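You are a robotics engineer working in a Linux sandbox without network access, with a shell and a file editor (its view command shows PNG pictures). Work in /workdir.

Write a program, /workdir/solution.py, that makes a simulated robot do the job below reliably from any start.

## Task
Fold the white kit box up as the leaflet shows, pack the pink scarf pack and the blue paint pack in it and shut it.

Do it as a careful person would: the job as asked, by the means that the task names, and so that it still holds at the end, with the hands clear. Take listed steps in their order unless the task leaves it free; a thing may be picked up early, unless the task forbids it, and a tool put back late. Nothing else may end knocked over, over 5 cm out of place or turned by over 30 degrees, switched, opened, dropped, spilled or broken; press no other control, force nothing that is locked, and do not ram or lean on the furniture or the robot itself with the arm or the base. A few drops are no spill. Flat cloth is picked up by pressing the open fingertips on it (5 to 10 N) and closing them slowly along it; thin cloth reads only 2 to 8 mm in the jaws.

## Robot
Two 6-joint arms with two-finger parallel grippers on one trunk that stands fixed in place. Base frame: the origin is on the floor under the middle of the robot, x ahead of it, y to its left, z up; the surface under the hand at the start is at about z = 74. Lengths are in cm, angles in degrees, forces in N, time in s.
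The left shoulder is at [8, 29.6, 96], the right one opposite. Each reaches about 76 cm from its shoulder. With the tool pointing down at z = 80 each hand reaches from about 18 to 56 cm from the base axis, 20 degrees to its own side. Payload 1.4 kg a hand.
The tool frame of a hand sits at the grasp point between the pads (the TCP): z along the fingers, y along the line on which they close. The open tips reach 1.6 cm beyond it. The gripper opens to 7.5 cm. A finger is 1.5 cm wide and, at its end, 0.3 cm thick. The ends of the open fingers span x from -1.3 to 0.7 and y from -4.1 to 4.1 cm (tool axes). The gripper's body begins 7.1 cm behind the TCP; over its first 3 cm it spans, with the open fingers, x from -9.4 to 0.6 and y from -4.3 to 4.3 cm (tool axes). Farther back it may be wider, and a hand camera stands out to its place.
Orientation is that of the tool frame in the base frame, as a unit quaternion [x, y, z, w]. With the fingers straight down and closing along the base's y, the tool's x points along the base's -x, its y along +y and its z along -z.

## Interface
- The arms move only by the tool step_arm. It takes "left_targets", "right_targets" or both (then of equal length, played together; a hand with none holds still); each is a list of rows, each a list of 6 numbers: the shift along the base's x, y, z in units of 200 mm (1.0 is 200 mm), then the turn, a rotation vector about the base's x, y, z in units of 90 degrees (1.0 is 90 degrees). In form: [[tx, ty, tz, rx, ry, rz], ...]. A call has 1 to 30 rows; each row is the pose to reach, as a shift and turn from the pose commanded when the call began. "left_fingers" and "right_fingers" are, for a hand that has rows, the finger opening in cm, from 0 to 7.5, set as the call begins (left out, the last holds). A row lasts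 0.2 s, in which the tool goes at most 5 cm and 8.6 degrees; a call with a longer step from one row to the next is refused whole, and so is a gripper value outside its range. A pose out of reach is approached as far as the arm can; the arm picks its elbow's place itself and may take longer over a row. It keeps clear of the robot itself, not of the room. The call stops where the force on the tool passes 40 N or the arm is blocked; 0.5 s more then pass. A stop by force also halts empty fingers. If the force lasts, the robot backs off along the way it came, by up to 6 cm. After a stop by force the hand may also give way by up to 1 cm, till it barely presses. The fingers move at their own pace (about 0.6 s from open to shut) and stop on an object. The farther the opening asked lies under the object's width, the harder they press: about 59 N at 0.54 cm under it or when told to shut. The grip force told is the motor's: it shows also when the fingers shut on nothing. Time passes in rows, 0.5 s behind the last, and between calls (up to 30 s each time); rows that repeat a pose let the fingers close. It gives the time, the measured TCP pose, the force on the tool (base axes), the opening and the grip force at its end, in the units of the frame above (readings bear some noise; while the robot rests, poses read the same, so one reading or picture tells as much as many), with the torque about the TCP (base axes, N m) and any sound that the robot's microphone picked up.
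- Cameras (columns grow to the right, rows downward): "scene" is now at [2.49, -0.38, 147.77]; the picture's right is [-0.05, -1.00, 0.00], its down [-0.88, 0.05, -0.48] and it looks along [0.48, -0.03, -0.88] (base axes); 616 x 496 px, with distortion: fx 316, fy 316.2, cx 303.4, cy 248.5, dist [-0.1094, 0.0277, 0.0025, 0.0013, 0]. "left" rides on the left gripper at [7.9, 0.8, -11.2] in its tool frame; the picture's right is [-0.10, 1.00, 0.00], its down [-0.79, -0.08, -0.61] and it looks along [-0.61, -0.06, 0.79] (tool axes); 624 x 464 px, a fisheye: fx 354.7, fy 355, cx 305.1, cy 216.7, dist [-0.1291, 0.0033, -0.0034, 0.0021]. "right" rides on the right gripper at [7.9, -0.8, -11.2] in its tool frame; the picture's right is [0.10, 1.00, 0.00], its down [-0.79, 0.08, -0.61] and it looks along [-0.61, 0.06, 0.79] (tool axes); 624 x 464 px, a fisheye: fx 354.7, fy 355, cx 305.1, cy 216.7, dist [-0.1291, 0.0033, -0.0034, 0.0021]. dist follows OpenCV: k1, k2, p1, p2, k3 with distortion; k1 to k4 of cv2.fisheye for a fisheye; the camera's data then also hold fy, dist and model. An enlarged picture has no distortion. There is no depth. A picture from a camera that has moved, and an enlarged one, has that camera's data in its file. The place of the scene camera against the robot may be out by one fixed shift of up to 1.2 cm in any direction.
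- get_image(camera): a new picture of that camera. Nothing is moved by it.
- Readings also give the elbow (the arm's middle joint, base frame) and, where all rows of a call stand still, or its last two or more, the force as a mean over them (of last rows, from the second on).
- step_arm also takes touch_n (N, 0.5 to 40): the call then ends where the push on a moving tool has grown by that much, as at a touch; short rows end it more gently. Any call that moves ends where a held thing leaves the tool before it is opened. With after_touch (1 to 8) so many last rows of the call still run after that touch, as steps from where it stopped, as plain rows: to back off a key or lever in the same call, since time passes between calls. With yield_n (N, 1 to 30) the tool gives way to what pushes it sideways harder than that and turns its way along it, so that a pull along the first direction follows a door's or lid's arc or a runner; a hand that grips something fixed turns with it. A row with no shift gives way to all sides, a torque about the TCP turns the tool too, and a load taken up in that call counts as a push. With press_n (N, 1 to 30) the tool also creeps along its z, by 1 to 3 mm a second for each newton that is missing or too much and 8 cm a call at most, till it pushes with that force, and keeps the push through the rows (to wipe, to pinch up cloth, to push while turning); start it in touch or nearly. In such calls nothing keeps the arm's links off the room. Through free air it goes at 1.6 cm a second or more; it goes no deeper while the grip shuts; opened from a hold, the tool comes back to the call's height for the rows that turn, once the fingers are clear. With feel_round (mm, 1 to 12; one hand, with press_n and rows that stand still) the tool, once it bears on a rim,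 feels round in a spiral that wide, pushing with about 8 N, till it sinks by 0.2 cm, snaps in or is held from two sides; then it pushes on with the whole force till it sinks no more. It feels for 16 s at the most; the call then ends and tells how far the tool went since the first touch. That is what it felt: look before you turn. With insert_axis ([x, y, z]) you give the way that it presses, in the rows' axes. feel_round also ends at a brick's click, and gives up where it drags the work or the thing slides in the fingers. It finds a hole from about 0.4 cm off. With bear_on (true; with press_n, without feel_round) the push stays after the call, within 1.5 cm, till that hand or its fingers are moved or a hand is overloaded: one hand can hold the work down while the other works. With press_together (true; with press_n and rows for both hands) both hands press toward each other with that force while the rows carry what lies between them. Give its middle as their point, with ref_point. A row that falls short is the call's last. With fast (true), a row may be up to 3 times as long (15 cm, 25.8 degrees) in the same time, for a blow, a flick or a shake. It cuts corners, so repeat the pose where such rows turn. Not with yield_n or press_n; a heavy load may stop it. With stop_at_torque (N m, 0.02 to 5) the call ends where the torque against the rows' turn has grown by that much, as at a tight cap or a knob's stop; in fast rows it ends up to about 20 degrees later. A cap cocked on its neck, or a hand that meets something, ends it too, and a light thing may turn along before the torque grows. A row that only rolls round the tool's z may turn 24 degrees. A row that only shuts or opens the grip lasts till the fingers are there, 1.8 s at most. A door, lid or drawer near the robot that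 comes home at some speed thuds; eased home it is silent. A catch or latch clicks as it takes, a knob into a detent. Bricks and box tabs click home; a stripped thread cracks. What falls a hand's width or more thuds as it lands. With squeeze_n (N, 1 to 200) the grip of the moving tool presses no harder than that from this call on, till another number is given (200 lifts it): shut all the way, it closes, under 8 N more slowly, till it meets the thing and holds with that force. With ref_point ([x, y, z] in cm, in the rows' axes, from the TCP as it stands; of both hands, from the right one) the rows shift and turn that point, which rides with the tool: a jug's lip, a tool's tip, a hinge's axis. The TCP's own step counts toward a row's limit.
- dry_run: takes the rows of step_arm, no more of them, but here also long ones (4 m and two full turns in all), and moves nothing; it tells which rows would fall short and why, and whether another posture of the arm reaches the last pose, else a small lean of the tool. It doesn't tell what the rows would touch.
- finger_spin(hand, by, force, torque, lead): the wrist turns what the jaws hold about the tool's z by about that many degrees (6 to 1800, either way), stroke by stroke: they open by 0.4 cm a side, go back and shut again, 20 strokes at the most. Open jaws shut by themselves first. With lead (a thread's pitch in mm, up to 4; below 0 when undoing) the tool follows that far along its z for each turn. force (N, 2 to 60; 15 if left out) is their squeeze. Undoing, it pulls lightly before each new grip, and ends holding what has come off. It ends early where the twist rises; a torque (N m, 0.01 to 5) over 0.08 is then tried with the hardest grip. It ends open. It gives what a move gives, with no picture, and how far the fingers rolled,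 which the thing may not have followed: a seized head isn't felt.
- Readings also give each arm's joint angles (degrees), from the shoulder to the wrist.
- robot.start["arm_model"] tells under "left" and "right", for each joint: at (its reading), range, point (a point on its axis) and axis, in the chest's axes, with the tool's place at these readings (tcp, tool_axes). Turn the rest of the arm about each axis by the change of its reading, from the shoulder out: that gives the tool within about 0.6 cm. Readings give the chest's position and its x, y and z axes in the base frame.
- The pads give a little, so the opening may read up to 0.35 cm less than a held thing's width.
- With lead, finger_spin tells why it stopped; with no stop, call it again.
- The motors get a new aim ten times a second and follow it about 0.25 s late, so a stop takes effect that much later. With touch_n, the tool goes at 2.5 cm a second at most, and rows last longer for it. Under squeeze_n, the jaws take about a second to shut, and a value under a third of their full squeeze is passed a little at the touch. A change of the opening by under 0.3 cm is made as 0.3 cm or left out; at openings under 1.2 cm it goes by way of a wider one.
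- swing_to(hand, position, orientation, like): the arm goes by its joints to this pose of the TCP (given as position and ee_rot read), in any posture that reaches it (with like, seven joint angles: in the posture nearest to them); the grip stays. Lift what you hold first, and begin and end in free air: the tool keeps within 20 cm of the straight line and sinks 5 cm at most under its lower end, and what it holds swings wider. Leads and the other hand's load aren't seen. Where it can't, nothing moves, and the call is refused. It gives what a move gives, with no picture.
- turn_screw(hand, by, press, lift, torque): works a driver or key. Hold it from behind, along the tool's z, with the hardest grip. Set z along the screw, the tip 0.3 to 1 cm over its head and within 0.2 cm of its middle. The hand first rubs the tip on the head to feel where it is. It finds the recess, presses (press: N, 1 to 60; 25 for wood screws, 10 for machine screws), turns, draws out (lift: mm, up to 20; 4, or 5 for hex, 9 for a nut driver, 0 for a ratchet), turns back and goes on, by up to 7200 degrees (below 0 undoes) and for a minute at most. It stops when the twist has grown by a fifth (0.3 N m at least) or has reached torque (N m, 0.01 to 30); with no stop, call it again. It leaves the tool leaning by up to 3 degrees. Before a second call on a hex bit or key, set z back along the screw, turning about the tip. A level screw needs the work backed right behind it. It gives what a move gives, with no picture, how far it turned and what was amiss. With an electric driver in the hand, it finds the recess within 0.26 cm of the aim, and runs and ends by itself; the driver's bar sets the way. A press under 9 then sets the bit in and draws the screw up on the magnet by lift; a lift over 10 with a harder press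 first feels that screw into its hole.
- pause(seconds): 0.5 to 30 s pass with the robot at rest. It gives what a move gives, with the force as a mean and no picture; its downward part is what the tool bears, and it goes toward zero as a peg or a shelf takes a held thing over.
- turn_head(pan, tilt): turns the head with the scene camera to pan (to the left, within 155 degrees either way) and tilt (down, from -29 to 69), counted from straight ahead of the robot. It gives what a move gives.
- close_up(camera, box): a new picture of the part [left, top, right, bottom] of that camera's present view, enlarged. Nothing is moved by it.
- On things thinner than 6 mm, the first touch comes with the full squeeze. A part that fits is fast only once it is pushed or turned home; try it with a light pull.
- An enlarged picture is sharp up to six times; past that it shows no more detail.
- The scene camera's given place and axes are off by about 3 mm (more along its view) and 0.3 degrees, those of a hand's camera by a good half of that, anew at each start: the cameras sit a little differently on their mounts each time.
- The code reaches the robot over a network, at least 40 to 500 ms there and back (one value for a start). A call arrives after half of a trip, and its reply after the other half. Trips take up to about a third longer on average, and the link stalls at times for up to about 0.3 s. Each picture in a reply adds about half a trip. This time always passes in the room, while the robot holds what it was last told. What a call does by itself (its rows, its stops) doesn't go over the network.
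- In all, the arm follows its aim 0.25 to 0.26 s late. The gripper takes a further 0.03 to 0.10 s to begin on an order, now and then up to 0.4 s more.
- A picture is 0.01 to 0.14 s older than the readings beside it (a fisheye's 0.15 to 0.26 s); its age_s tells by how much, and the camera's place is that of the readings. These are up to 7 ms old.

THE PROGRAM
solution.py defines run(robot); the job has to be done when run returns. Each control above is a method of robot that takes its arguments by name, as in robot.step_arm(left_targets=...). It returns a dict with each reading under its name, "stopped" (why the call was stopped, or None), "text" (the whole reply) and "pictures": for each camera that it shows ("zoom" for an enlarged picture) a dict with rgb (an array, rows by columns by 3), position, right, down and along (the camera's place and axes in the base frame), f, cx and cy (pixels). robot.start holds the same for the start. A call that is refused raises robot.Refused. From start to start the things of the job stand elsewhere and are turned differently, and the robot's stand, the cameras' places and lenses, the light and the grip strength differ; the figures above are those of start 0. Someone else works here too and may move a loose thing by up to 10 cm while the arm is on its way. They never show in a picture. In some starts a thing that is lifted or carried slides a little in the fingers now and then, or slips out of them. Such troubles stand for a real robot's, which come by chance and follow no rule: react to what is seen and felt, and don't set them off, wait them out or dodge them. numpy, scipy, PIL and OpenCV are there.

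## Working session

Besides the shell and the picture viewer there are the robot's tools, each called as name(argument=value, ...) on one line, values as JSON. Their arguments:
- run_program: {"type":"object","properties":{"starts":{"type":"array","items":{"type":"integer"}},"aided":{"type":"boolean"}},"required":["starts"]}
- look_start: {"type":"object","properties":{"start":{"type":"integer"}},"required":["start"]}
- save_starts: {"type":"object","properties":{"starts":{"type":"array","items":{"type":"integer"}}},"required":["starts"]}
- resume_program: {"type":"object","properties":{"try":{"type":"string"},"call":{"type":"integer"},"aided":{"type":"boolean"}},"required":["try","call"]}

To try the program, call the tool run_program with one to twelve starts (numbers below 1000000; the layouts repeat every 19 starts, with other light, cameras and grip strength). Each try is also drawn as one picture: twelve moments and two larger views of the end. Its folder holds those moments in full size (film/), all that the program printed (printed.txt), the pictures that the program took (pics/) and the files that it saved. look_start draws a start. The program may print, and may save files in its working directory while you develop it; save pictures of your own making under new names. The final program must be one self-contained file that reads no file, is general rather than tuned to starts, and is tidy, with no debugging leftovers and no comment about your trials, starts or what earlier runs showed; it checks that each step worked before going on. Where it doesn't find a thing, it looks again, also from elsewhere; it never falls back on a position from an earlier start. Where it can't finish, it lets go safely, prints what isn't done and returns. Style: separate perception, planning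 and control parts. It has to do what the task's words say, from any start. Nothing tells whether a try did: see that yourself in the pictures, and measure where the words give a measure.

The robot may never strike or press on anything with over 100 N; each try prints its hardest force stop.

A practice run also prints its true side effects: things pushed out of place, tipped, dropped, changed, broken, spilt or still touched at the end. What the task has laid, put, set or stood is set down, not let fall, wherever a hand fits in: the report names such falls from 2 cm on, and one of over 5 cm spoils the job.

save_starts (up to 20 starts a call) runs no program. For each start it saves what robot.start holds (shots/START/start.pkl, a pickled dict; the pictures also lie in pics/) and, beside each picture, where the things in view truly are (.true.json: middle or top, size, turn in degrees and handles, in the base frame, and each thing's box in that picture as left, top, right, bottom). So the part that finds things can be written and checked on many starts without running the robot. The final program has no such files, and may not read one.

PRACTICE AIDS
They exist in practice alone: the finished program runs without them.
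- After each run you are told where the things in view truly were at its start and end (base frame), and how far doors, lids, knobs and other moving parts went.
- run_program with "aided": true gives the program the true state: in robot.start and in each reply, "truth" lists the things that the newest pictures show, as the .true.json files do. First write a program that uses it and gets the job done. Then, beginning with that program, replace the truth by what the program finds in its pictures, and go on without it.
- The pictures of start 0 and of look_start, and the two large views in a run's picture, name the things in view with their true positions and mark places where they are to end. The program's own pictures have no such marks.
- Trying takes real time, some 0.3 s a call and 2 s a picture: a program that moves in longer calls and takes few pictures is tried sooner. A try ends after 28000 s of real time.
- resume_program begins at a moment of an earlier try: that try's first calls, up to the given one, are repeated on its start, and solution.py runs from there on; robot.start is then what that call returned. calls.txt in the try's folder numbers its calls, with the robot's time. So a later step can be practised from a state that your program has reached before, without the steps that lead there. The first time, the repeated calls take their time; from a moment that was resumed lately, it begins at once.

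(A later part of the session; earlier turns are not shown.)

```bash
cd /workdir; sed -n 481,904p src/5_steps.py
```

```text
        for (hand, flip, pitch, offset), (u, v, yaw), half_turn in itertools.product(
                self.grasps(scene, scene.box), self.SLOTS, (0, 180)):
            slot = Pack(self.pack, u, v, yaw + half_turn, CARD)
            pose = raised(self.grasp(slot, flip, pitch, offset), -TABLE)
            if all(packs_apart(slot, other) for other in others) and hand_gap(pose.point, pose.axes, opening, points) > .2:
                ways.append(Way(hand, [pose, raised(pose, self.HEIGHT)], .25 * abs(pitch) + 2 * abs(offset), slot.origin,
                                opening, grasp=(flip, pitch, offset)))
        return ways

    def outcome(self, progress):
        return progress._replace(packed=progress.packed | {self.pack})

    def perform(self, eyes, way):
        scene, table = eyes.scene, Placed(0, 0, 0)
        pack, hand = scene.packs[self.pack], Hand(eyes, way.hand, table)
        grasp, width = raised(self.grasp(pack, *way.grasp), -TABLE), pack.size[1]
        hand.travel(raised(grasp, self.HEIGHT), 7.4 if pack.floor == 0 else width + 1.6)
        eyes.check_pack(way.hand, pack)
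        hand.go(grasp, step=2)
        hand.go(grasp, 0, squeeze_n=10, wait=7)
        hand.expect_grip(width - .8, width + .5)
        scene.carried = pack
        try:
            hand.go(raised(grasp, self.HEIGHT), step=2)
            hand.frame = scene.box
            hand.approach(way.poses[1], None)
            hand.expect_grip(width - .8, width + .5)
            hand.go(way.poses[0], step=1.5)
        except Retry:
            if hand.opening() > width - .8:
                hand.frame = table
                hand.travel(raised(grasp, self.HEIGHT))
                hand.go(grasp, step=1.5)
            raise
        finally:
            scene.carried = None
        hand.grip(way.opening)
        hand.go(raised(way.poses[0], self.HEIGHT), step=2)


class DrawPack(Step):
    """Draws a pack that cannot be grasped to a better place, with shut fingertips pressed on it."""

    def __init__(self, name):
        self.pack = name

    def __str__(self):
        return f'draw the {self.pack} nearer'

    def ways(self, scene, box):
        return []


# ------------------------------------------------------------------------------------------ lid

def on_lid(wall, lid, along, inside=0.):
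    """The point so far along the lid from its crease and so far in from its middle plane."""
    slope = 180 - wall - lid
    return (np.array([-HALF_DEPTH, 0, CARD / 2]) + WALL * rising(180 - wall) + along * rising(slope)
            + inside * rising(slope - 90))


class Fork:
    """Poses of a hand astride the locked front wall; leaning outward, its inner finger is a ramp for the flap."""

    def __init__(self, flip, pitch, v):
        self.flip, self.pitch, self.v = flip, pitch, v

    def clamp(self, force=None):
        return Pose(np.array([7.81, self.v, 3.4]), leaning(0, self.flip, self.pitch), force)

    def opening(self, lean):
        return (1.05 + .9 * sin(lean)) / cos(lean)

    def ramp(self, lean, force=None):
        axes = leaning(-lean, self.flip, self.pitch)
        return Pose(np.array([7.35, self.v, 5.36]) - .9 * rising(90 - lean), axes, force,
                    TIP - self.flip * self.opening(lean) / 2 * Y)

    def take(self, hand):
        hand.approach(raised(self.clamp(), 5), 3.2)
        hand.go(self.clamp(), step=2)
        hand.grip(0, 50, 6)
        hand.expect_grip(.5, 1.4)
        hand.go(self.clamp(-6 * Z), step=1)


class LidStep(Step):
    """A step on the lid, with the other hand on the front wall."""

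    def ways(self, scene, box):
        return [Way(hand, self.key_poses(box, flip, pitch, v), .5 * abs(pitch) + .5 * abs(v), self.feet(v), 1,
                    flip=flip, pitch=pitch, v=v)
                for hand, flip, pitch, v in itertools.product(SIGN, (1, -1), (-10, 0, 10, 20, 30), (0, -3, 3))]

    def helpers(self, scene, box, hand):
        forks = [Fork(*setting) for setting in itertools.product((1, -1), (-10, 0, 10, 20), (0, -2, 2, -4, 4))]
        ways = [Way(hand, self.fork_poses(fork), .7 * abs(fork.pitch) + .5 * abs(fork.v), 8 * X, 2, fork=fork) for fork in forks]
        return spare_box(ways, box, carried_by('front wall') + carried_by('back wall') + FRONT_EARS)

    def doubts(self, box):
        return [[{'back wall': wall, 'lid': lid} for wall in range(0, 96, 5) for lid in range(-4, 97, 5)], angles_of('flap')]


class RaiseLid(LidStep):
    """Lifts the lid by its flap, so that a finger fits behind it."""
    TOP = 66

    def __str__(self):
        return 'raise the lid'

    def feet(self, v):
        return [np.zeros(3)]

    def carry(self, flip, pitch, v, angle, pull=0.):
        axes = leaning(-.22 * angle, flip, pitch)
        return Pose(on_lid(.6 * angle, .4 * angle, LID) + v * Y - 1.5 * axes[:, 2], axes, pull * rising(180 - .9 * angle))

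    def key_poses(self, box, flip, pitch, v):
        poses = [self.carry(flip, pitch, v, angle) for angle in (0, 24, self.TOP)]
        return [poses[0], raised(poses[0], 5), raised(poses[1], 5), poses[2]]

    def fork_poses(self, fork):
        return [raised(fork.clamp(), 5)] + [fork.clamp()] * 3

    def folds(self, box):
        return {'back wall': 14, 'lid': 2}

    def perform(self, eyes, way):
        box, fork = eyes.scene.box, way.helper.fork
        holder, hand = Hand(eyes, way.helper.hand, box), Hand(eyes, way.hand, box)

        def carry(angle, pull=0.):
            return self.carry(way.flip, way.pitch, way.v, angle, pull)

        start = box['back wall'] + box['lid']
        astride = Pose(on_lid(box['back wall'], box['lid'], LID) + [-.65, way.v, 1.55], carry(0).axes)
        fork.take(holder)
        hand.approach(raised(astride, 5.3), 4)
        hand.go(astride, step=2)
        hand.go(carry(start), 0, squeeze_n=30, wait=6)
        hand.expect_grip(.1, .8)
        hand.go([carry(angle, 3) for angle in np.linspace(start, self.TOP, 7)[1:]], step=2)
        hand.dwell()
        hand.go([carry(angle) for angle in np.linspace(self.TOP, 24, 5)[1:]], step=2)
        hand.grip(3)
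        hand.go(drawn_back(carry(24), 5), step=2)
        hand.park()
        holder.go(fork.clamp(), 3, wait=2)
        holder.go(raised(fork.clamp(), 5))


class ShutLid(LidStep):
    """Swings the lid over from behind, while the other hand guides the flap in behind the front wall."""
    SWING = ((52, 18), (60, 22), (68, 24), (78, 26), (88, 28), (90, 30))

    def __str__(self):
        return 'shut the lid'

    def feet(self, v):
        return [np.zeros(3), 7 * X]

    def hook(self, flip, pitch, v, wall, lid, lean, depth, gap=0.):
        """Shut fingers laid behind the lid's far crease, reaching so deep past it."""
        axes = leaning(lean, flip, pitch)
        return Pose(on_lid(wall, lid, LID + .1, -.1) + v * Y + depth * rising(lean - 90) - (.7 + gap) * rising(lean), axes)

    def push(self, flip, pitch, v, wall, lid, force=0.):
        return Pose(on_lid(wall, lid, 11, -.35) + v * Y, leaning(28, flip, pitch), force * rising(90 - wall - lid))

    def key_poses(self, box, flip, pitch, v):
        wall, lid = box['back wall'], box['lid']
        return ([self.hook(flip, pitch, v, wall, lid, 12, depth, 2) for depth in (-6, 3.2)]
                + [self.hook(flip, pitch, v, 44, 14, 28, 4.2)]
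                + [self.push(flip, pitch, v, *angles) for angles in ((68, 24), (90, 30), (90, 63), (90, 79), (90, 90))])

    def fork_poses(self, fork):
        return ([raised(fork.clamp(), 5)] + [fork.clamp()] * 4
                + [fork.ramp(45), fork.ramp(17), drawn_back(fork.ramp(24), 7)])

    def folds(self, box):
        return {'back wall': 89, 'lid': 92, 'flap': 88}

    def perform(self, eyes, way):
        box, fork, stance = eyes.scene.box, way.helper.fork, (way.flip, way.pitch, way.v)
        guide, hand = Hand(eyes, way.helper.hand, box), Hand(eyes, way.hand, box)

        def together(lid, force, pose, opening=None, **options):
            eyes.arms.move({hand.name: [self.push(*stance, 90, lid, force)], guide.name: [pose]}, {guide.name: opening},
                           box, swing=4, **options)

        wall, lid = box['back wall'], box['lid']
        fork.take(guide)
        hand.approach(self.hook(*stance, wall, lid, 12, -6, 2), 0)
        hand.go(self.hook(*stance, wall, lid, 12, 3.2, 2), step=2.5)
        hand.go(self.hook(*stance, wall, lid, 20, 3.2), step=1)
        hand.go([self.hook(*stance, wall + (44 - wall) * k, lid + (14 - lid) * k, 20 + 8 * k, 3.2 + k)
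                 for k in (.25, .5, .75, 1)], step=1.5)
        hand.go([self.push(*stance, *angles, 1.3) for angles in self.SWING], step=1.5)
        guide.go(fork.clamp(), 1.5, wait=2)
        guide.go([fork.ramp(lean, -X) for lean in (10, 25)], fork.opening(25), step=1.5, swing=5)
        guide.go(fork.ramp(45, -X), fork.opening(45), step=1.5, swing=5)
        hand.go([self.push(*stance, 90, lid, 2) for lid in (40, 50, 62)], step=1.5)
        for lid, force, lean in ((63, 2, 30), (65, 2, 15), (72, 4, 17), (79, 4, 24)):
            together(lid, force, fork.ramp(lean, -3 * X), fork.opening(lean), step=1, wait=1, squeeze_n=10)
        together(84, 5, drawn_back(fork.ramp(24), 2.5), step=.5)
        guide.go(drawn_back(fork.ramp(24), 7))
        hand.go(self.push(*stance, 90, 90, 10), step=1)
        hand.dwell()
        hand.go([self.push(*stance, 90, 90), raised(self.push(*stance, 90, 90), 6)], step=1)


# ------------------------------------------------------------------------------ sliding the box

class Slide(Step):
    """Slides the box to a place where the hands reach what comes next."""

    def __str__(self):
        return 'slide the box'

    def ways(self, scene, box):
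        grips = []
        for (side, sign), u, yaw, pitch in itertools.product(SIDES.items(), (-4, 0, 4), (0, 180), (-15, 0, 15, 30)):
            lean = rot(X, sign * (box[f'{side} side'] - 90))
            if box[f'{side} side'] > 60:
                grips.append((Pose(np.array([u, sign * HALF_WIDTH, CARD / 2]) + 2.8 * lean[:, 2], lean @ down(yaw, pitch)),
                              .2 * abs(pitch) + .4 * abs(u), 3.5))
        if scene.locked:
            grips += [(Fork(flip, pitch, v).clamp(), .2 * abs(pitch) + .4 * abs(v), 3.5)
                      for flip, pitch, v in itertools.product((1, -1), (-15, 0, 15, 30), (-3, 0, 3))]
        ways = [Way(hand, [pose, raised(pose, 5)], cost, opening=opening) for pose, cost, opening in grips for hand in SIGN]
        if not scene.packed:
            presses = [Way(hand, [pose, raised(pose, 7)], 12 + .3 * abs(pitch), pose.point, 7.4)
                       for hand, u, yaw, pitch in itertools.product(SIGN, (-4, 0), range(0, 360, 30), (0, 15))
                       for pose in [Pose(np.array([u, 0, CARD]), down(yaw, pitch))]]
            ways += [way for way in spare_box(presses, box) if way.cost < 17]
        return ways

    def way_to(self, scene, grips, place, least):
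        """The best of these grips that can be kept all the way to the place."""
        box = scene.box
        path = np.linspace([box.x, box.y, box.yaw], place, 7)
        for grip, ease in zip(grips, scene.rate(grips, path).min(0)):
            tcp, axes = stacked([in_world(box.at(*stop), grip.poses[0]) for stop in path])
            if (ease >= least and abs(np.diff(scene.joints(grip.hand, tcp, axes), axis=0)).max() < 60
                    and hand_gap(tcp + axes @ TIP, axes, grip.opening, scene.loose_points()).min() > 1):
                grip.path = path
                return grip
        return None

    def perform(self, eyes, way):
        scene, grip, pressed = eyes.scene, way.poses[0], way.opening > 7
        hand, stops = Hand(eyes, way.hand, scene.box), [scene.box.at(*stop) for stop in way.path]
        hand.approach(way.poses[1], way.opening)
        hand.go(grip, step=2)
        if pressed:
            hand.go(pushing(grip, -8 * Z), step=1)
            drag = 2.5 * unit(stops[-1].world(grip.point) - stops[0].world(grip.point))
            path = [pushing(in_world(stop, grip), drag - 8 * Z) for stop in stops]
        else:
            hand.grip(0, 40, 6)
            hand.expect_grip(.1, 1.4)
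            path = [in_world(stop, raised(grip, .2)) for stop in stops]
        hand.frame = scene.box = stops[-1]
        eyes.arms.move({way.hand: path}, step=1.5, swing=3)
        hand.go(grip, step=1)
        hand.grip(way.opening)
        hand.go(way.poses[1])


# ====================================================================================== the job

def due_steps(progress):
    """The steps that may be done next, in the leaflet's order; none when the box is packed and shut."""
    box = progress.box

    def first_of(*stages):
        return next((steps for steps in stages if steps), [])

    def stand(name, least, beyond):
        overfold = Overfold(name, beyond)
        lifted = box[name] >= min(18 + 6 * progress.tries[str(overfold)], 30)
        return [] if box[name] >= least else [overfold if lifted else Lift(name)]

    def short_of_square(step):
        """The step, if its crease is short of square; the oftener it has been tried, the less is asked."""
        return [step] if box[step.name] < 85 - progress.tries[str(step)] else []

    def square(name, least, beyond):
        return stand(name, least, beyond) or short_of_square(FoldAstride(name))

    def side(name):
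        free = max(box[NAMES[k]] for k in carried_by(name)[1:]) < 30
        return square(name, 68, 48) if free else stand(name, 58, 48)

    def ears(end, fully=True):
        steps = []
        for name in (f'{side} {end} ear' for side in SIDES):
            steps += [FoldEar(name, 114)] if box[name] < 45 else short_of_square(FoldEar(name, 150)) * fully
        return steps

    if not progress.locked:
        if box['front wall'] + curl(box) > 245:
            return [LockFront()]
        if box['front wall'] > 22:
            return [RollFront()]
        return first_of(side('right side') + side('left side'), ears('front', fully=False) + ears('back'),
                        [Lift('inner wall')] * int(curl(box) < 23), ears('front'), [RaiseFront()])
    if box['back wall'] > 83 and box['back wall'] + box['lid'] > 174:
        return []
    if on_lid(box['back wall'], box['lid'], LID)[2] > 3.5 and len(progress.packed) == len(PACK_SIZES):
        return [ShutLid()]
    return first_of(ears('back'), [PutPack(name) for name in PACK_SIZES if name not in progress.packed],
                    stand('flap', 52, 32) + square('right wing', 55, 32) + square('left wing', 55, 32), [RaiseLid()])


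class Job:
    """Looks, chooses the next step, does it and looks again, till the box is shut."""
    TRIES = 9

    def __init__(self, robot):
        self.robot, self.scene = robot, Scene()
        self.arms = Arms(robot, self.scene)
        self.eyes = Eyes(self.arms)
        self.tries, self.last = Counter(), None

    def progress(self):
        return Progress(self.scene.box, self.scene.locked, frozenset(self.scene.packed), self.tries)

    def agenda(self, step):
        """This step and those that should follow, each with the box as it should be by then."""
        progress, agenda = self.progress(), []
        while step and len(agenda) < 12:
            agenda.append((step, progress.box))
            progress = step.outcome(progress)
            step = next(iter(due_steps(progress)), None)
        return agenda

    def plan(self, steps):
        """One of these steps with a way of doing it, or else a slide of the box that allows one."""
        scene, slide = self.scene, Slide()
        options = [(GOOD, False), (GOOD, True), (FAIR, False), (FAIR, True)]
        if isinstance(self.last, Slide):
            options[1:3] = options[2:0:-1]
        for (least, sliding), step in itertools.product(options, steps):
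            way = scene.better_place(self.agenda(step), slide, least) if sliding else scene.choose(step, scene.box, least)
            if way:
                return slide if sliding else step, way
        raise Trouble(f'no way was found to {steps[0]}')

    def clear_hands(self):
        """Takes both hands off the work, the higher one first."""
        hands = sorted(SIGN, key=lambda hand: -self.arms.pose(hand).point[2])
        for hand in hands * 2:
            try:
                self.arms.withdraw(hand)
            except (Retry, self.robot.Refused):
                continue
        return all(self.arms.parked.values())

    def prepare(self):
        for hand in SIGN:
            self.arms.park(hand)
        self.eyes.survey()
        for hand in SIGN:
            for _ in range(3):
                before = self.scene.box
                calibrated = self.eyes.calibrate(hand)
                self.eyes.look(before)
                if calibrated and norm(self.scene.box.rim() - before.rim()).max() < .5:
                    break
            else:
                raise Trouble(f'the {hand} arm could not be calibrated')

    def attempt(self, step, way):
        """Does a step and measures what came of it."""
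        scene, before, folds, failed = self.scene, self.scene.box, {}, False
        try:
            step.perform(self.eyes, way)
            folds = step.outcome(self.progress()).box.angles
            for hand in SIGN:
                self.arms.park(hand)
        except (Retry, self.robot.Refused) as reason:
            print(f'{step}: {reason}; looking again')
            failed = True
            if not self.clear_hands():
                raise Trouble('the hands could not be drawn back') from reason
        if isinstance(step, LockFront) and self.arms.heard.count('click') >= 2:
            scene.locked = True
            self.eyes.look(scene.box.folded(LOCKED))
        else:
            self.eyes.look(scene.box.folded(folds), step.doubts(scene.box))
        gains = [scene.box[name] - before[name] for name in step.folds(before)]
        if norm(scene.box.origin - before.origin) + .3 * abs(scene.box.yaw - before.yaw) > 2:
            scene.failures.clear()
        elif failed or gains and sum(gains) < 1:
            scene.failures.append((str(step), way))

    def finish(self):
        while True:
            steps = due_steps(self.progress())
            if not steps:
                return
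            if steps[0].pack or (self.last and self.last.pack):
                self.eyes.look_at_packs()
                steps = due_steps(self.progress())
            step, way = self.plan(steps)
            self.tries[str(step)] += 1
            if self.tries[str(step)] > self.TRIES * (1 + isinstance(step, Slide)):
                raise Trouble(f'could not {step}')
            self.attempt(step, way)
            self.last = step


def run(robot):
    job = Job(robot)
    try:
        job.prepare()
        job.finish()
        print('The box is folded, packed and shut.')
    except (Trouble, Retry, robot.Refused) as trouble:
        job.clear_hands()
        left = [str(step) for step, _ in job.agenda(due_steps(job.progress())[0])] if job.scene.box else ['the whole job']
        print(f'Stopped: {trouble}. Not done: {", ".join(left)}.')
```

```bash
cd /workdir; grep -n "^def \|^class \|    def " src/2_perception.py; sed -n '/^class TopView/,/^def find_leaflet/p' src/2_perception.py; cat /tmp/a.py
```

```text
5:def blueness(rgb):
9:def card_colour(rgb):
17:class View:
20:    def __init__(self, picture, arms=None, white=None):
31:    def shift(self, motion, about):
37:    def project(self, points):
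40:    def pixels(self, rays):
56:    def sees(self, points, border=3):
70:def sample(image, pixels):
74:def arm_shadow(hand, q):
83:class Edges:
86:    def __init__(self, view, box, panels=None):
108:    def hidden(self, points, axes, origins):
117:    def probe(self, image, offsets, further):
120:    def strength(self, offsets):
133:    def expected(self):
136:    def agreement(self, slack=.08):
144:    def measure(self, reach):
154:    def motion_rows(self, about):
158:    def crease_row(self, box, name):
165:def robust_step(rows, offsets, spread, reach, done):
175:def fit_box(view, box, creases=(), reaches=(.6, .3, .2), panels=None):
189:def fit_camera(view, box, about, spread, reaches):
201:def fit_scene_camera(view, box, done, reach):
211:def match(view, box, panels=None):
221:def angles_of(name):
225:def front_angles(walls, curls, shares=(.3, .7)):
231:def scan_creases(view, box, candidates, margin=0.):
242:class TopView:
246:    def __init__(self, view):
254:    def cells(self, points):
260:    def mask(self, outlines):
266:    def borders(self, things):
285:def search_box(top, table, box, yaws, count=4):
305:def find_leaflet(top, table, box):
313:    def score(poses):
336:def pack_colour(view, name):
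343:def find_pack(view, name, floor=0.):
362:    def misfit(pose):
378:def sight_hand(view, box, q, tcp, axes, search):
400:def fit_arm(hand, sightings):
402:    def residuals(values):
class TopView:
    """A scene view laid out on the table's plane."""
    STEP, CORNER = .5, np.array([0., -75.])

    def __init__(self, view):
        self.view = view
        self.points = np.dstack([np.moveaxis(np.mgrid[:200, :280], 0, -1) * self.STEP + self.CORNER,
                                 np.full((200, 280), TABLE)])
        self.seen, pixels = view.sees(self.points), view.project(self.points)
        self.table = sample(view.table, pixels) * self.seen
        self.light = sample(view.light, pixels)

    def cells(self, points):
        """Where points appear on the table's plane, as (column, row) in sixteenths of a cell."""
        eye = self.view.position
        ground = eye + (points - eye) * (TABLE - eye[2]) / (points[..., 2:] - eye[2])
        return np.int32((ground[..., :2] - self.CORNER)[..., ::-1] / self.STEP * 16)

    def mask(self, outlines):
        mask = np.zeros(self.seen.shape, np.uint8)
        for outline in outlines:
            cv2.fillConvexPoly(mask, cv2.convexHull(self.cells(outline)), 1, shift=4)
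        return mask > 0

    def borders(self, things):
        """Half planes of the table's borders, as far as they are seen beside these outlines."""
        labels, count = ndimage.label(ndimage.binary_opening(self.table > .6, iterations=2))
        areas = np.bincount(labels.ravel(), minlength=count + 1) * self.STEP ** 2
        points = self.points[(labels > 0) & (areas[labels] > 12)]
        if not len(points):
            return None
        hull = cv2.approxPolyDP(cv2.convexHull(np.float32(points[:, :2])), .8, True)[:, 0].astype(float)
        bare, normals, offsets = np.float32(self.seen & ~self.mask(things)) * (1 - self.table), [], []
        for a, b in zip(hull, np.roll(hull, -1, 0)):
            outward = np.cross(np.r_[unit(b - a), 0], Z)
            line = np.linspace(np.r_[a, TABLE], np.r_[b, TABLE], int(norm(b - a)) + 1)
            inner, outer = (self.cells(line + side * outward) / 16 for side in (-1.2, 1.5))
            if (sample(self.table, inner) * sample(bare, outer)).sum() > 10:
                normals.append(outward[:2])
                offsets.append(outward[:2] @ a)
        return np.reshape(normals + [[1, 0]], (-1, 2)), np.array(offsets + [self.points[-1, -1, 0]])


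def search_box(top, table, box, yaws, count=4):
    """The likeliest places of a box folded like this one, anywhere on the table."""
    on_table = outside(table, top.points) < 1
    white = np.float32(np.where(on_table, 1 - top.table, .3) * top.seen * (top.light > np.log(90)) - top.table)
    middle, places = box.at(45, 0, 0), []
    for yaw in yaws:
        shape = top.mask(middle.at(middle.x, middle.y, yaw).outlines())
        ring = ndimage.binary_dilation(shape, iterations=3) & ~shape
        anchor = tuple(int(k) for k in top.cells(middle.origin) // 16)
        score = sum(cv2.filter2D(image, -1, np.float32(kernel / kernel.sum()), anchor=anchor, borderType=cv2.BORDER_CONSTANT)
                    for image, kernel in ((white, shape), (np.float32(top.table), ring)))
        best = np.unravel_index(score.argmax(), score.shape)
        places.append((score[best], *top.points[best][:2], yaw))
    chosen = []
    for _, x, y, yaw in sorted(places, reverse=True):
        if all(np.hypot(x - other.x, y - other.y) > 2 or abs(wrap(yaw - other.yaw)) > 8 for other in chosen):
            chosen.append(box.at(x, y, yaw))
    return chosen[:count]


def find_leaflet(top, table, box):
exec(open('/workdir/tools/dev.py').read())
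def off(s,hand,pose):
    p=in_world(s.box,pose);q=s.errors[hand].joints_for(p.point-p.axes@p.at,p.axes);d=np.degrees(jacobian(hand,q,p.at)@p.force/JOINT_STIFFNESS)
    return d,forward(hand,q+d).tcp-forward(hand,q).tcp,norm(turn_vector(forward(hand,q+d).axes@forward(hand,q).axes.T))
for run,n,name,hand,flip,pitch,P,lat in (('069_start16',174,'left side','left',1,0,22,6),('069_start16',174,'left side','left',1,0,19.5,2),('068_start16',110,'right side','right',1,5,22,6),('068_start16',110,'right side','right',1,5,26,10)):
    s=scene_of(run,n);st=FoldAstride(name);S=Straddle(PANELS[name].hinge,PANELS[name].away,4.98,flip,pitch,0);r,o=st.stance(S,149)
    print(run,P,off(s,hand,pushing(S.pose(-4.6,.25,r,0,o),-P*Z-lat*S.out)))
s=scene_of('068_start16',160);S=Straddle(PANELS['left side'].hinge,-90,4.98,-1,0,0);print('lift',off(s,'left',S.pose(-1.7,.2,48,18,2)))
ims=[]
for run,tb in (('068_start16',(22,9.9,84)),('069_start16',(29.6,7,69))):
    l=pickle.load(open(f'runs/{run}/looks.pkl','rb'))[-1];box=Box(*l['before']);s=scene_of(run,max(pickle.load(open(f'runs/{run}/states.pkl','rb'))))
    steady=[k for k in range(len(NAMES)) if k not in carried_by('left side')]
    f=sorted(glob.glob(f'runs/{run}/pics/*_scene.png'))[-3];v=View(load(f),l['arms'],l['white']);v.shift(l['correction'],v.position);top=TopView(v)
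    print(box.x,box.y,box.yaw,box['left side'])
    for b in search_box(top,s.table,box,np.arange(box.yaw-60,box.yaw+61,4))+[box.at(*tb)]:
        g=fit_box(v,b,(),(2,1.5,1,.6),steady);print(np.array([b.x,b.y,b.yaw]),np.array([g.x,g.y,g.yaw]),match(v,g,steady),match(v,g))
    ims.append(draw(v,box.at(*tb),2)[400:750,300:900])
sheet(ims,2)
```

```bash
cd /workdir; python3 /tmp/a.py 2>&1 | head -30; cat tools/ed.py; cat tools/build.py; cat tools/dev.py | head -80
```

```text
069_start16 22 (array([ 0.35,  7.26,  5.58, 23.49, -8.8 ,  4.94]), array([-12.25,  10.82,  -9.85]), np.float64(36.690452871304025))
069_start16 19.5 (array([ 0.12,  5.97,  4.02, 17.36, -7.6 ,  3.76]), array([-9.06,  7.65, -8.65]), np.float64(27.84261995720257))
068_start16 22 (array([ -1.94,   6.34,   2.24, -11.88,  17.66,  -4.8 ]), array([ 3.74, -5.11, -9.39]), np.float64(18.48644124849012))
068_start16 26 (array([ -3.23,   7.35,   2.46, -15.19,  23.18,  -6.22]), array([  5.71,  -7.04, -11.04]), np.float64(24.406597461319592))
lift (array([ 0.  ,  5.77,  3.53, 19.25,  1.74, -3.32]), array([-9.74,  7.44, -9.8 ]), np.float64(29.181827013848228))
36.85217157264955 4.276878822362625 61.9877203047527 23.66264453070414
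[ 53.   -24.5   49.99] [ 52.86 -24.51  46.39] (np.float64(0.019140356697717867), 390) (np.float64(0.019140356697717867), 390)
[ 55.5  -21.5   45.99] [ 55.84 -21.23  46.45] (np.float64(0.021307175920565722), 432) (np.float64(0.021307175920565722), 432)
[ 59.   -26.    33.99] [ 56.01 -21.64  44.74] (np.float64(0.06686808678643066), 413) (np.float64(0.06686808678643066), 413)
[ 57.5  -23.5   37.99] [ 55.83 -21.24  46.45] (np.float64(0.02437660467100799), 430) (np.float64(0.02437660467100799), 430)
[22.   9.9 84. ] [22.35  9.77 83.59] (np.float64(0.9390254922314022), 74) (np.float64(-0.05249590030462881), 161)
34.747369080511945 4.810689198987787 63.651331420991156 83.03801279694684
[ 53.5  -24.    47.65] [ 52.83 -24.55  46.52] (np.float64(0.019089446300503316), 390) (np.float64(0.019089446300503316), 390)
[ 55.5  -22.    43.65] [ 55.8  -21.27  46.58] (np.float64(0.022965441217266066), 428) (np.float64(0.022965441217266066), 428)
[ 59.5  -27.    31.65] [ 60.49 -28.27  28.14] (np.float64(-0.015619156687147471), 129) (np.float64(-0.015619156687147471), 129)
[ 51.5  -24.    59.65] [ 53.23 -24.64  55.53] (np.float64(0.0736533178585095), 262) (np.float64(0.0736533178585095), 262)
[29.6  7.  69. ] [29.87  6.76 68.64] (np.float64(0.9509789231326742), 96) (np.float64(0.9570406240326955), 182)
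import glob
def sub(old,new,n=1):
    hits=[(f,open(f).read()) for f in sorted(glob.glob('/workdir/src/*.py'))+['/workdir/tools/overlay.py']]
    hits=[(f,s) for f,s in hits if old in s]
    assert sum(s.count(old) for f,s in hits)==n,(old,[(f,s.count(old)) for f,s in hits])
    for f,s in hits: open(f,'w').write(s.replace(old,new))
def between(a,b,new):
    hits=[(f,open(f).read()) for f in sorted(glob.glob('/workdir/src/*.py'))+['/workdir/tools/overlay.py']]
    hits=[(f,s) for f,s in hits if a in s];assert len(hits)==1 and hits[0][1].count(a)==1,a
    f,s=hits[0];i=s.index(a);j=s.index(b,i+len(a)) if b else len(s);open(f,'w').write(s[:i]+new+s[j:])
#!/usr/bin/env python3
"""build.py final | dev [key=value ...] [resume=TRY:CALL] [extra=file]"""
import sys,glob,pickle,base64,py_compile
text=''.join(open(f).read() for f in sorted(glob.glob('/workdir/src/[0-9]_*.py')))
if sys.argv[1]=='dev':
    cfg={}
    for a in sys.argv[2:]:
        k,v=a.split('=',1);cfg[k]=int(v) if v.isdigit() else v
    if 'resume' in cfg:
        t,n=cfg.pop('resume').split(':');S=pickle.load(open(f'/workdir/runs/{t}/states.pkl','rb'))
        assert int(n) in S,list(S);cfg['state']=base64.b64encode(pickle.dumps(S[int(n)])).decode()
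    extra=open(cfg.pop('extra')).read() if 'extra' in cfg else ''
    text+=f'\nCONFIG = {cfg!r}\n'+open('/workdir/tools/overlay.py').read()+extra
open('/workdir/solution.py','w').write(text);py_compile.compile('/workdir/solution.py',doraise=True)
import glob,json,pickle,time,sys,os
from PIL import Image
for f in sorted(glob.glob('/workdir/src/[0-9]_*.py')): exec(compile(open(f).read(),f,'exec'))
np.set_printoptions(precision=2,suppress=True,linewidth=200)
def load(png):
    p=json.load(open(png[:-4]+'.json'));p['rgb']=np.array(Image.open(png).convert('RGB'));return p
def truth_of(k):
    T={}
    for f in glob.glob(f'/workdir/shots/{k}/pics/*.true.json'):
        t=json.load(open(f));t=t if isinstance(t,list) else t['things']
        T.update({x['name']:x for x in t})
    return T
def draw(view,box,scale=1):
    im=cv2.resize(view.picture['rgb'],None,fx=scale,fy=scale,interpolation=cv2.INTER_CUBIC);e=Edges(view,box)
    for p,a,x in zip(e.pixels,e.agreement(),e.expected() if len(e.points) else []):
        if x or abs(a)>.3: cv2.circle(im,tuple(int(v) for v in (p+.5)*scale),1,(0,200,0) if a>.3 else (255,0,0),-1)
    return im
def poly(im,view,P,col=(255,255,0),scale=1): cv2.polylines(im,[np.int32((view.project(P)+.5)*scale)],True,col,1)
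def sheet(ims,cols,out='/tmp/m.png',scale=1):
    h=max(i.shape[0] for i in ims);w=max(i.shape[1] for i in ims);S=np.zeros((h*-(-len(ims)//cols),w*cols,3),np.uint8)
    for k,i in enumerate(ims): S[k//cols*h:k//cols*h+i.shape[0],k%cols*w:k%cols*w+i.shape[1]]=i
    Image.fromarray(cv2.resize(S,None,fx=scale,fy=scale,interpolation=cv2.INTER_AREA)).save(out)
def short(n): return ''.join(w[0] for w in n.split()).upper()
def looks_of(run):
    run='/workdir/runs/'+run;L=pickle.load(open(run+'/looks.pkl','rb'))
    if not os.path.exists(run+'/hash.pkl'):
        pickle.dump({int(np.array(Image.open(f).convert('RGB')).sum()):f for f in glob.glob(run+'/pics/*zoom.png')},open(run+'/hash.pkl','wb'))
    H=pickle.load(open(run+'/hash.pkl','rb'))
    for l in L: l['png']=H.get(l['hashes'][-1]);l['run']=run[14:]
    return [l for l in L if l['png']]
def view_of(l):
    v=View(load(l['png']),l['arms'],l['white']);v.shift(l['correction'],v.position);return v
def true_box(l): return Box(*l['after'][:3],{n:l['true'][n]['now'] if n in l['true'] else l['after'][3][n] for n in NAMES[1:]})
def scene_of(run,n):
    d=pickle.load(open(f'/workdir/runs/{run}/states.pkl','rb'))[n];s=Scene()
    s.box=Box(*d['box']);s.table=d['table'];s.leaflet=d['leaflet'] and Leaflet(*d['leaflet']);s.locked=d['locked']
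    s.packs={n:Pack(n,*v) for n,v in d['packs'].items()};s.packed={n:Pack(n,*v) for n,v in d['packed'].items()}
    for h in SIGN: vars(s.errors[h]).update(d['errors'][h])
    return s
```

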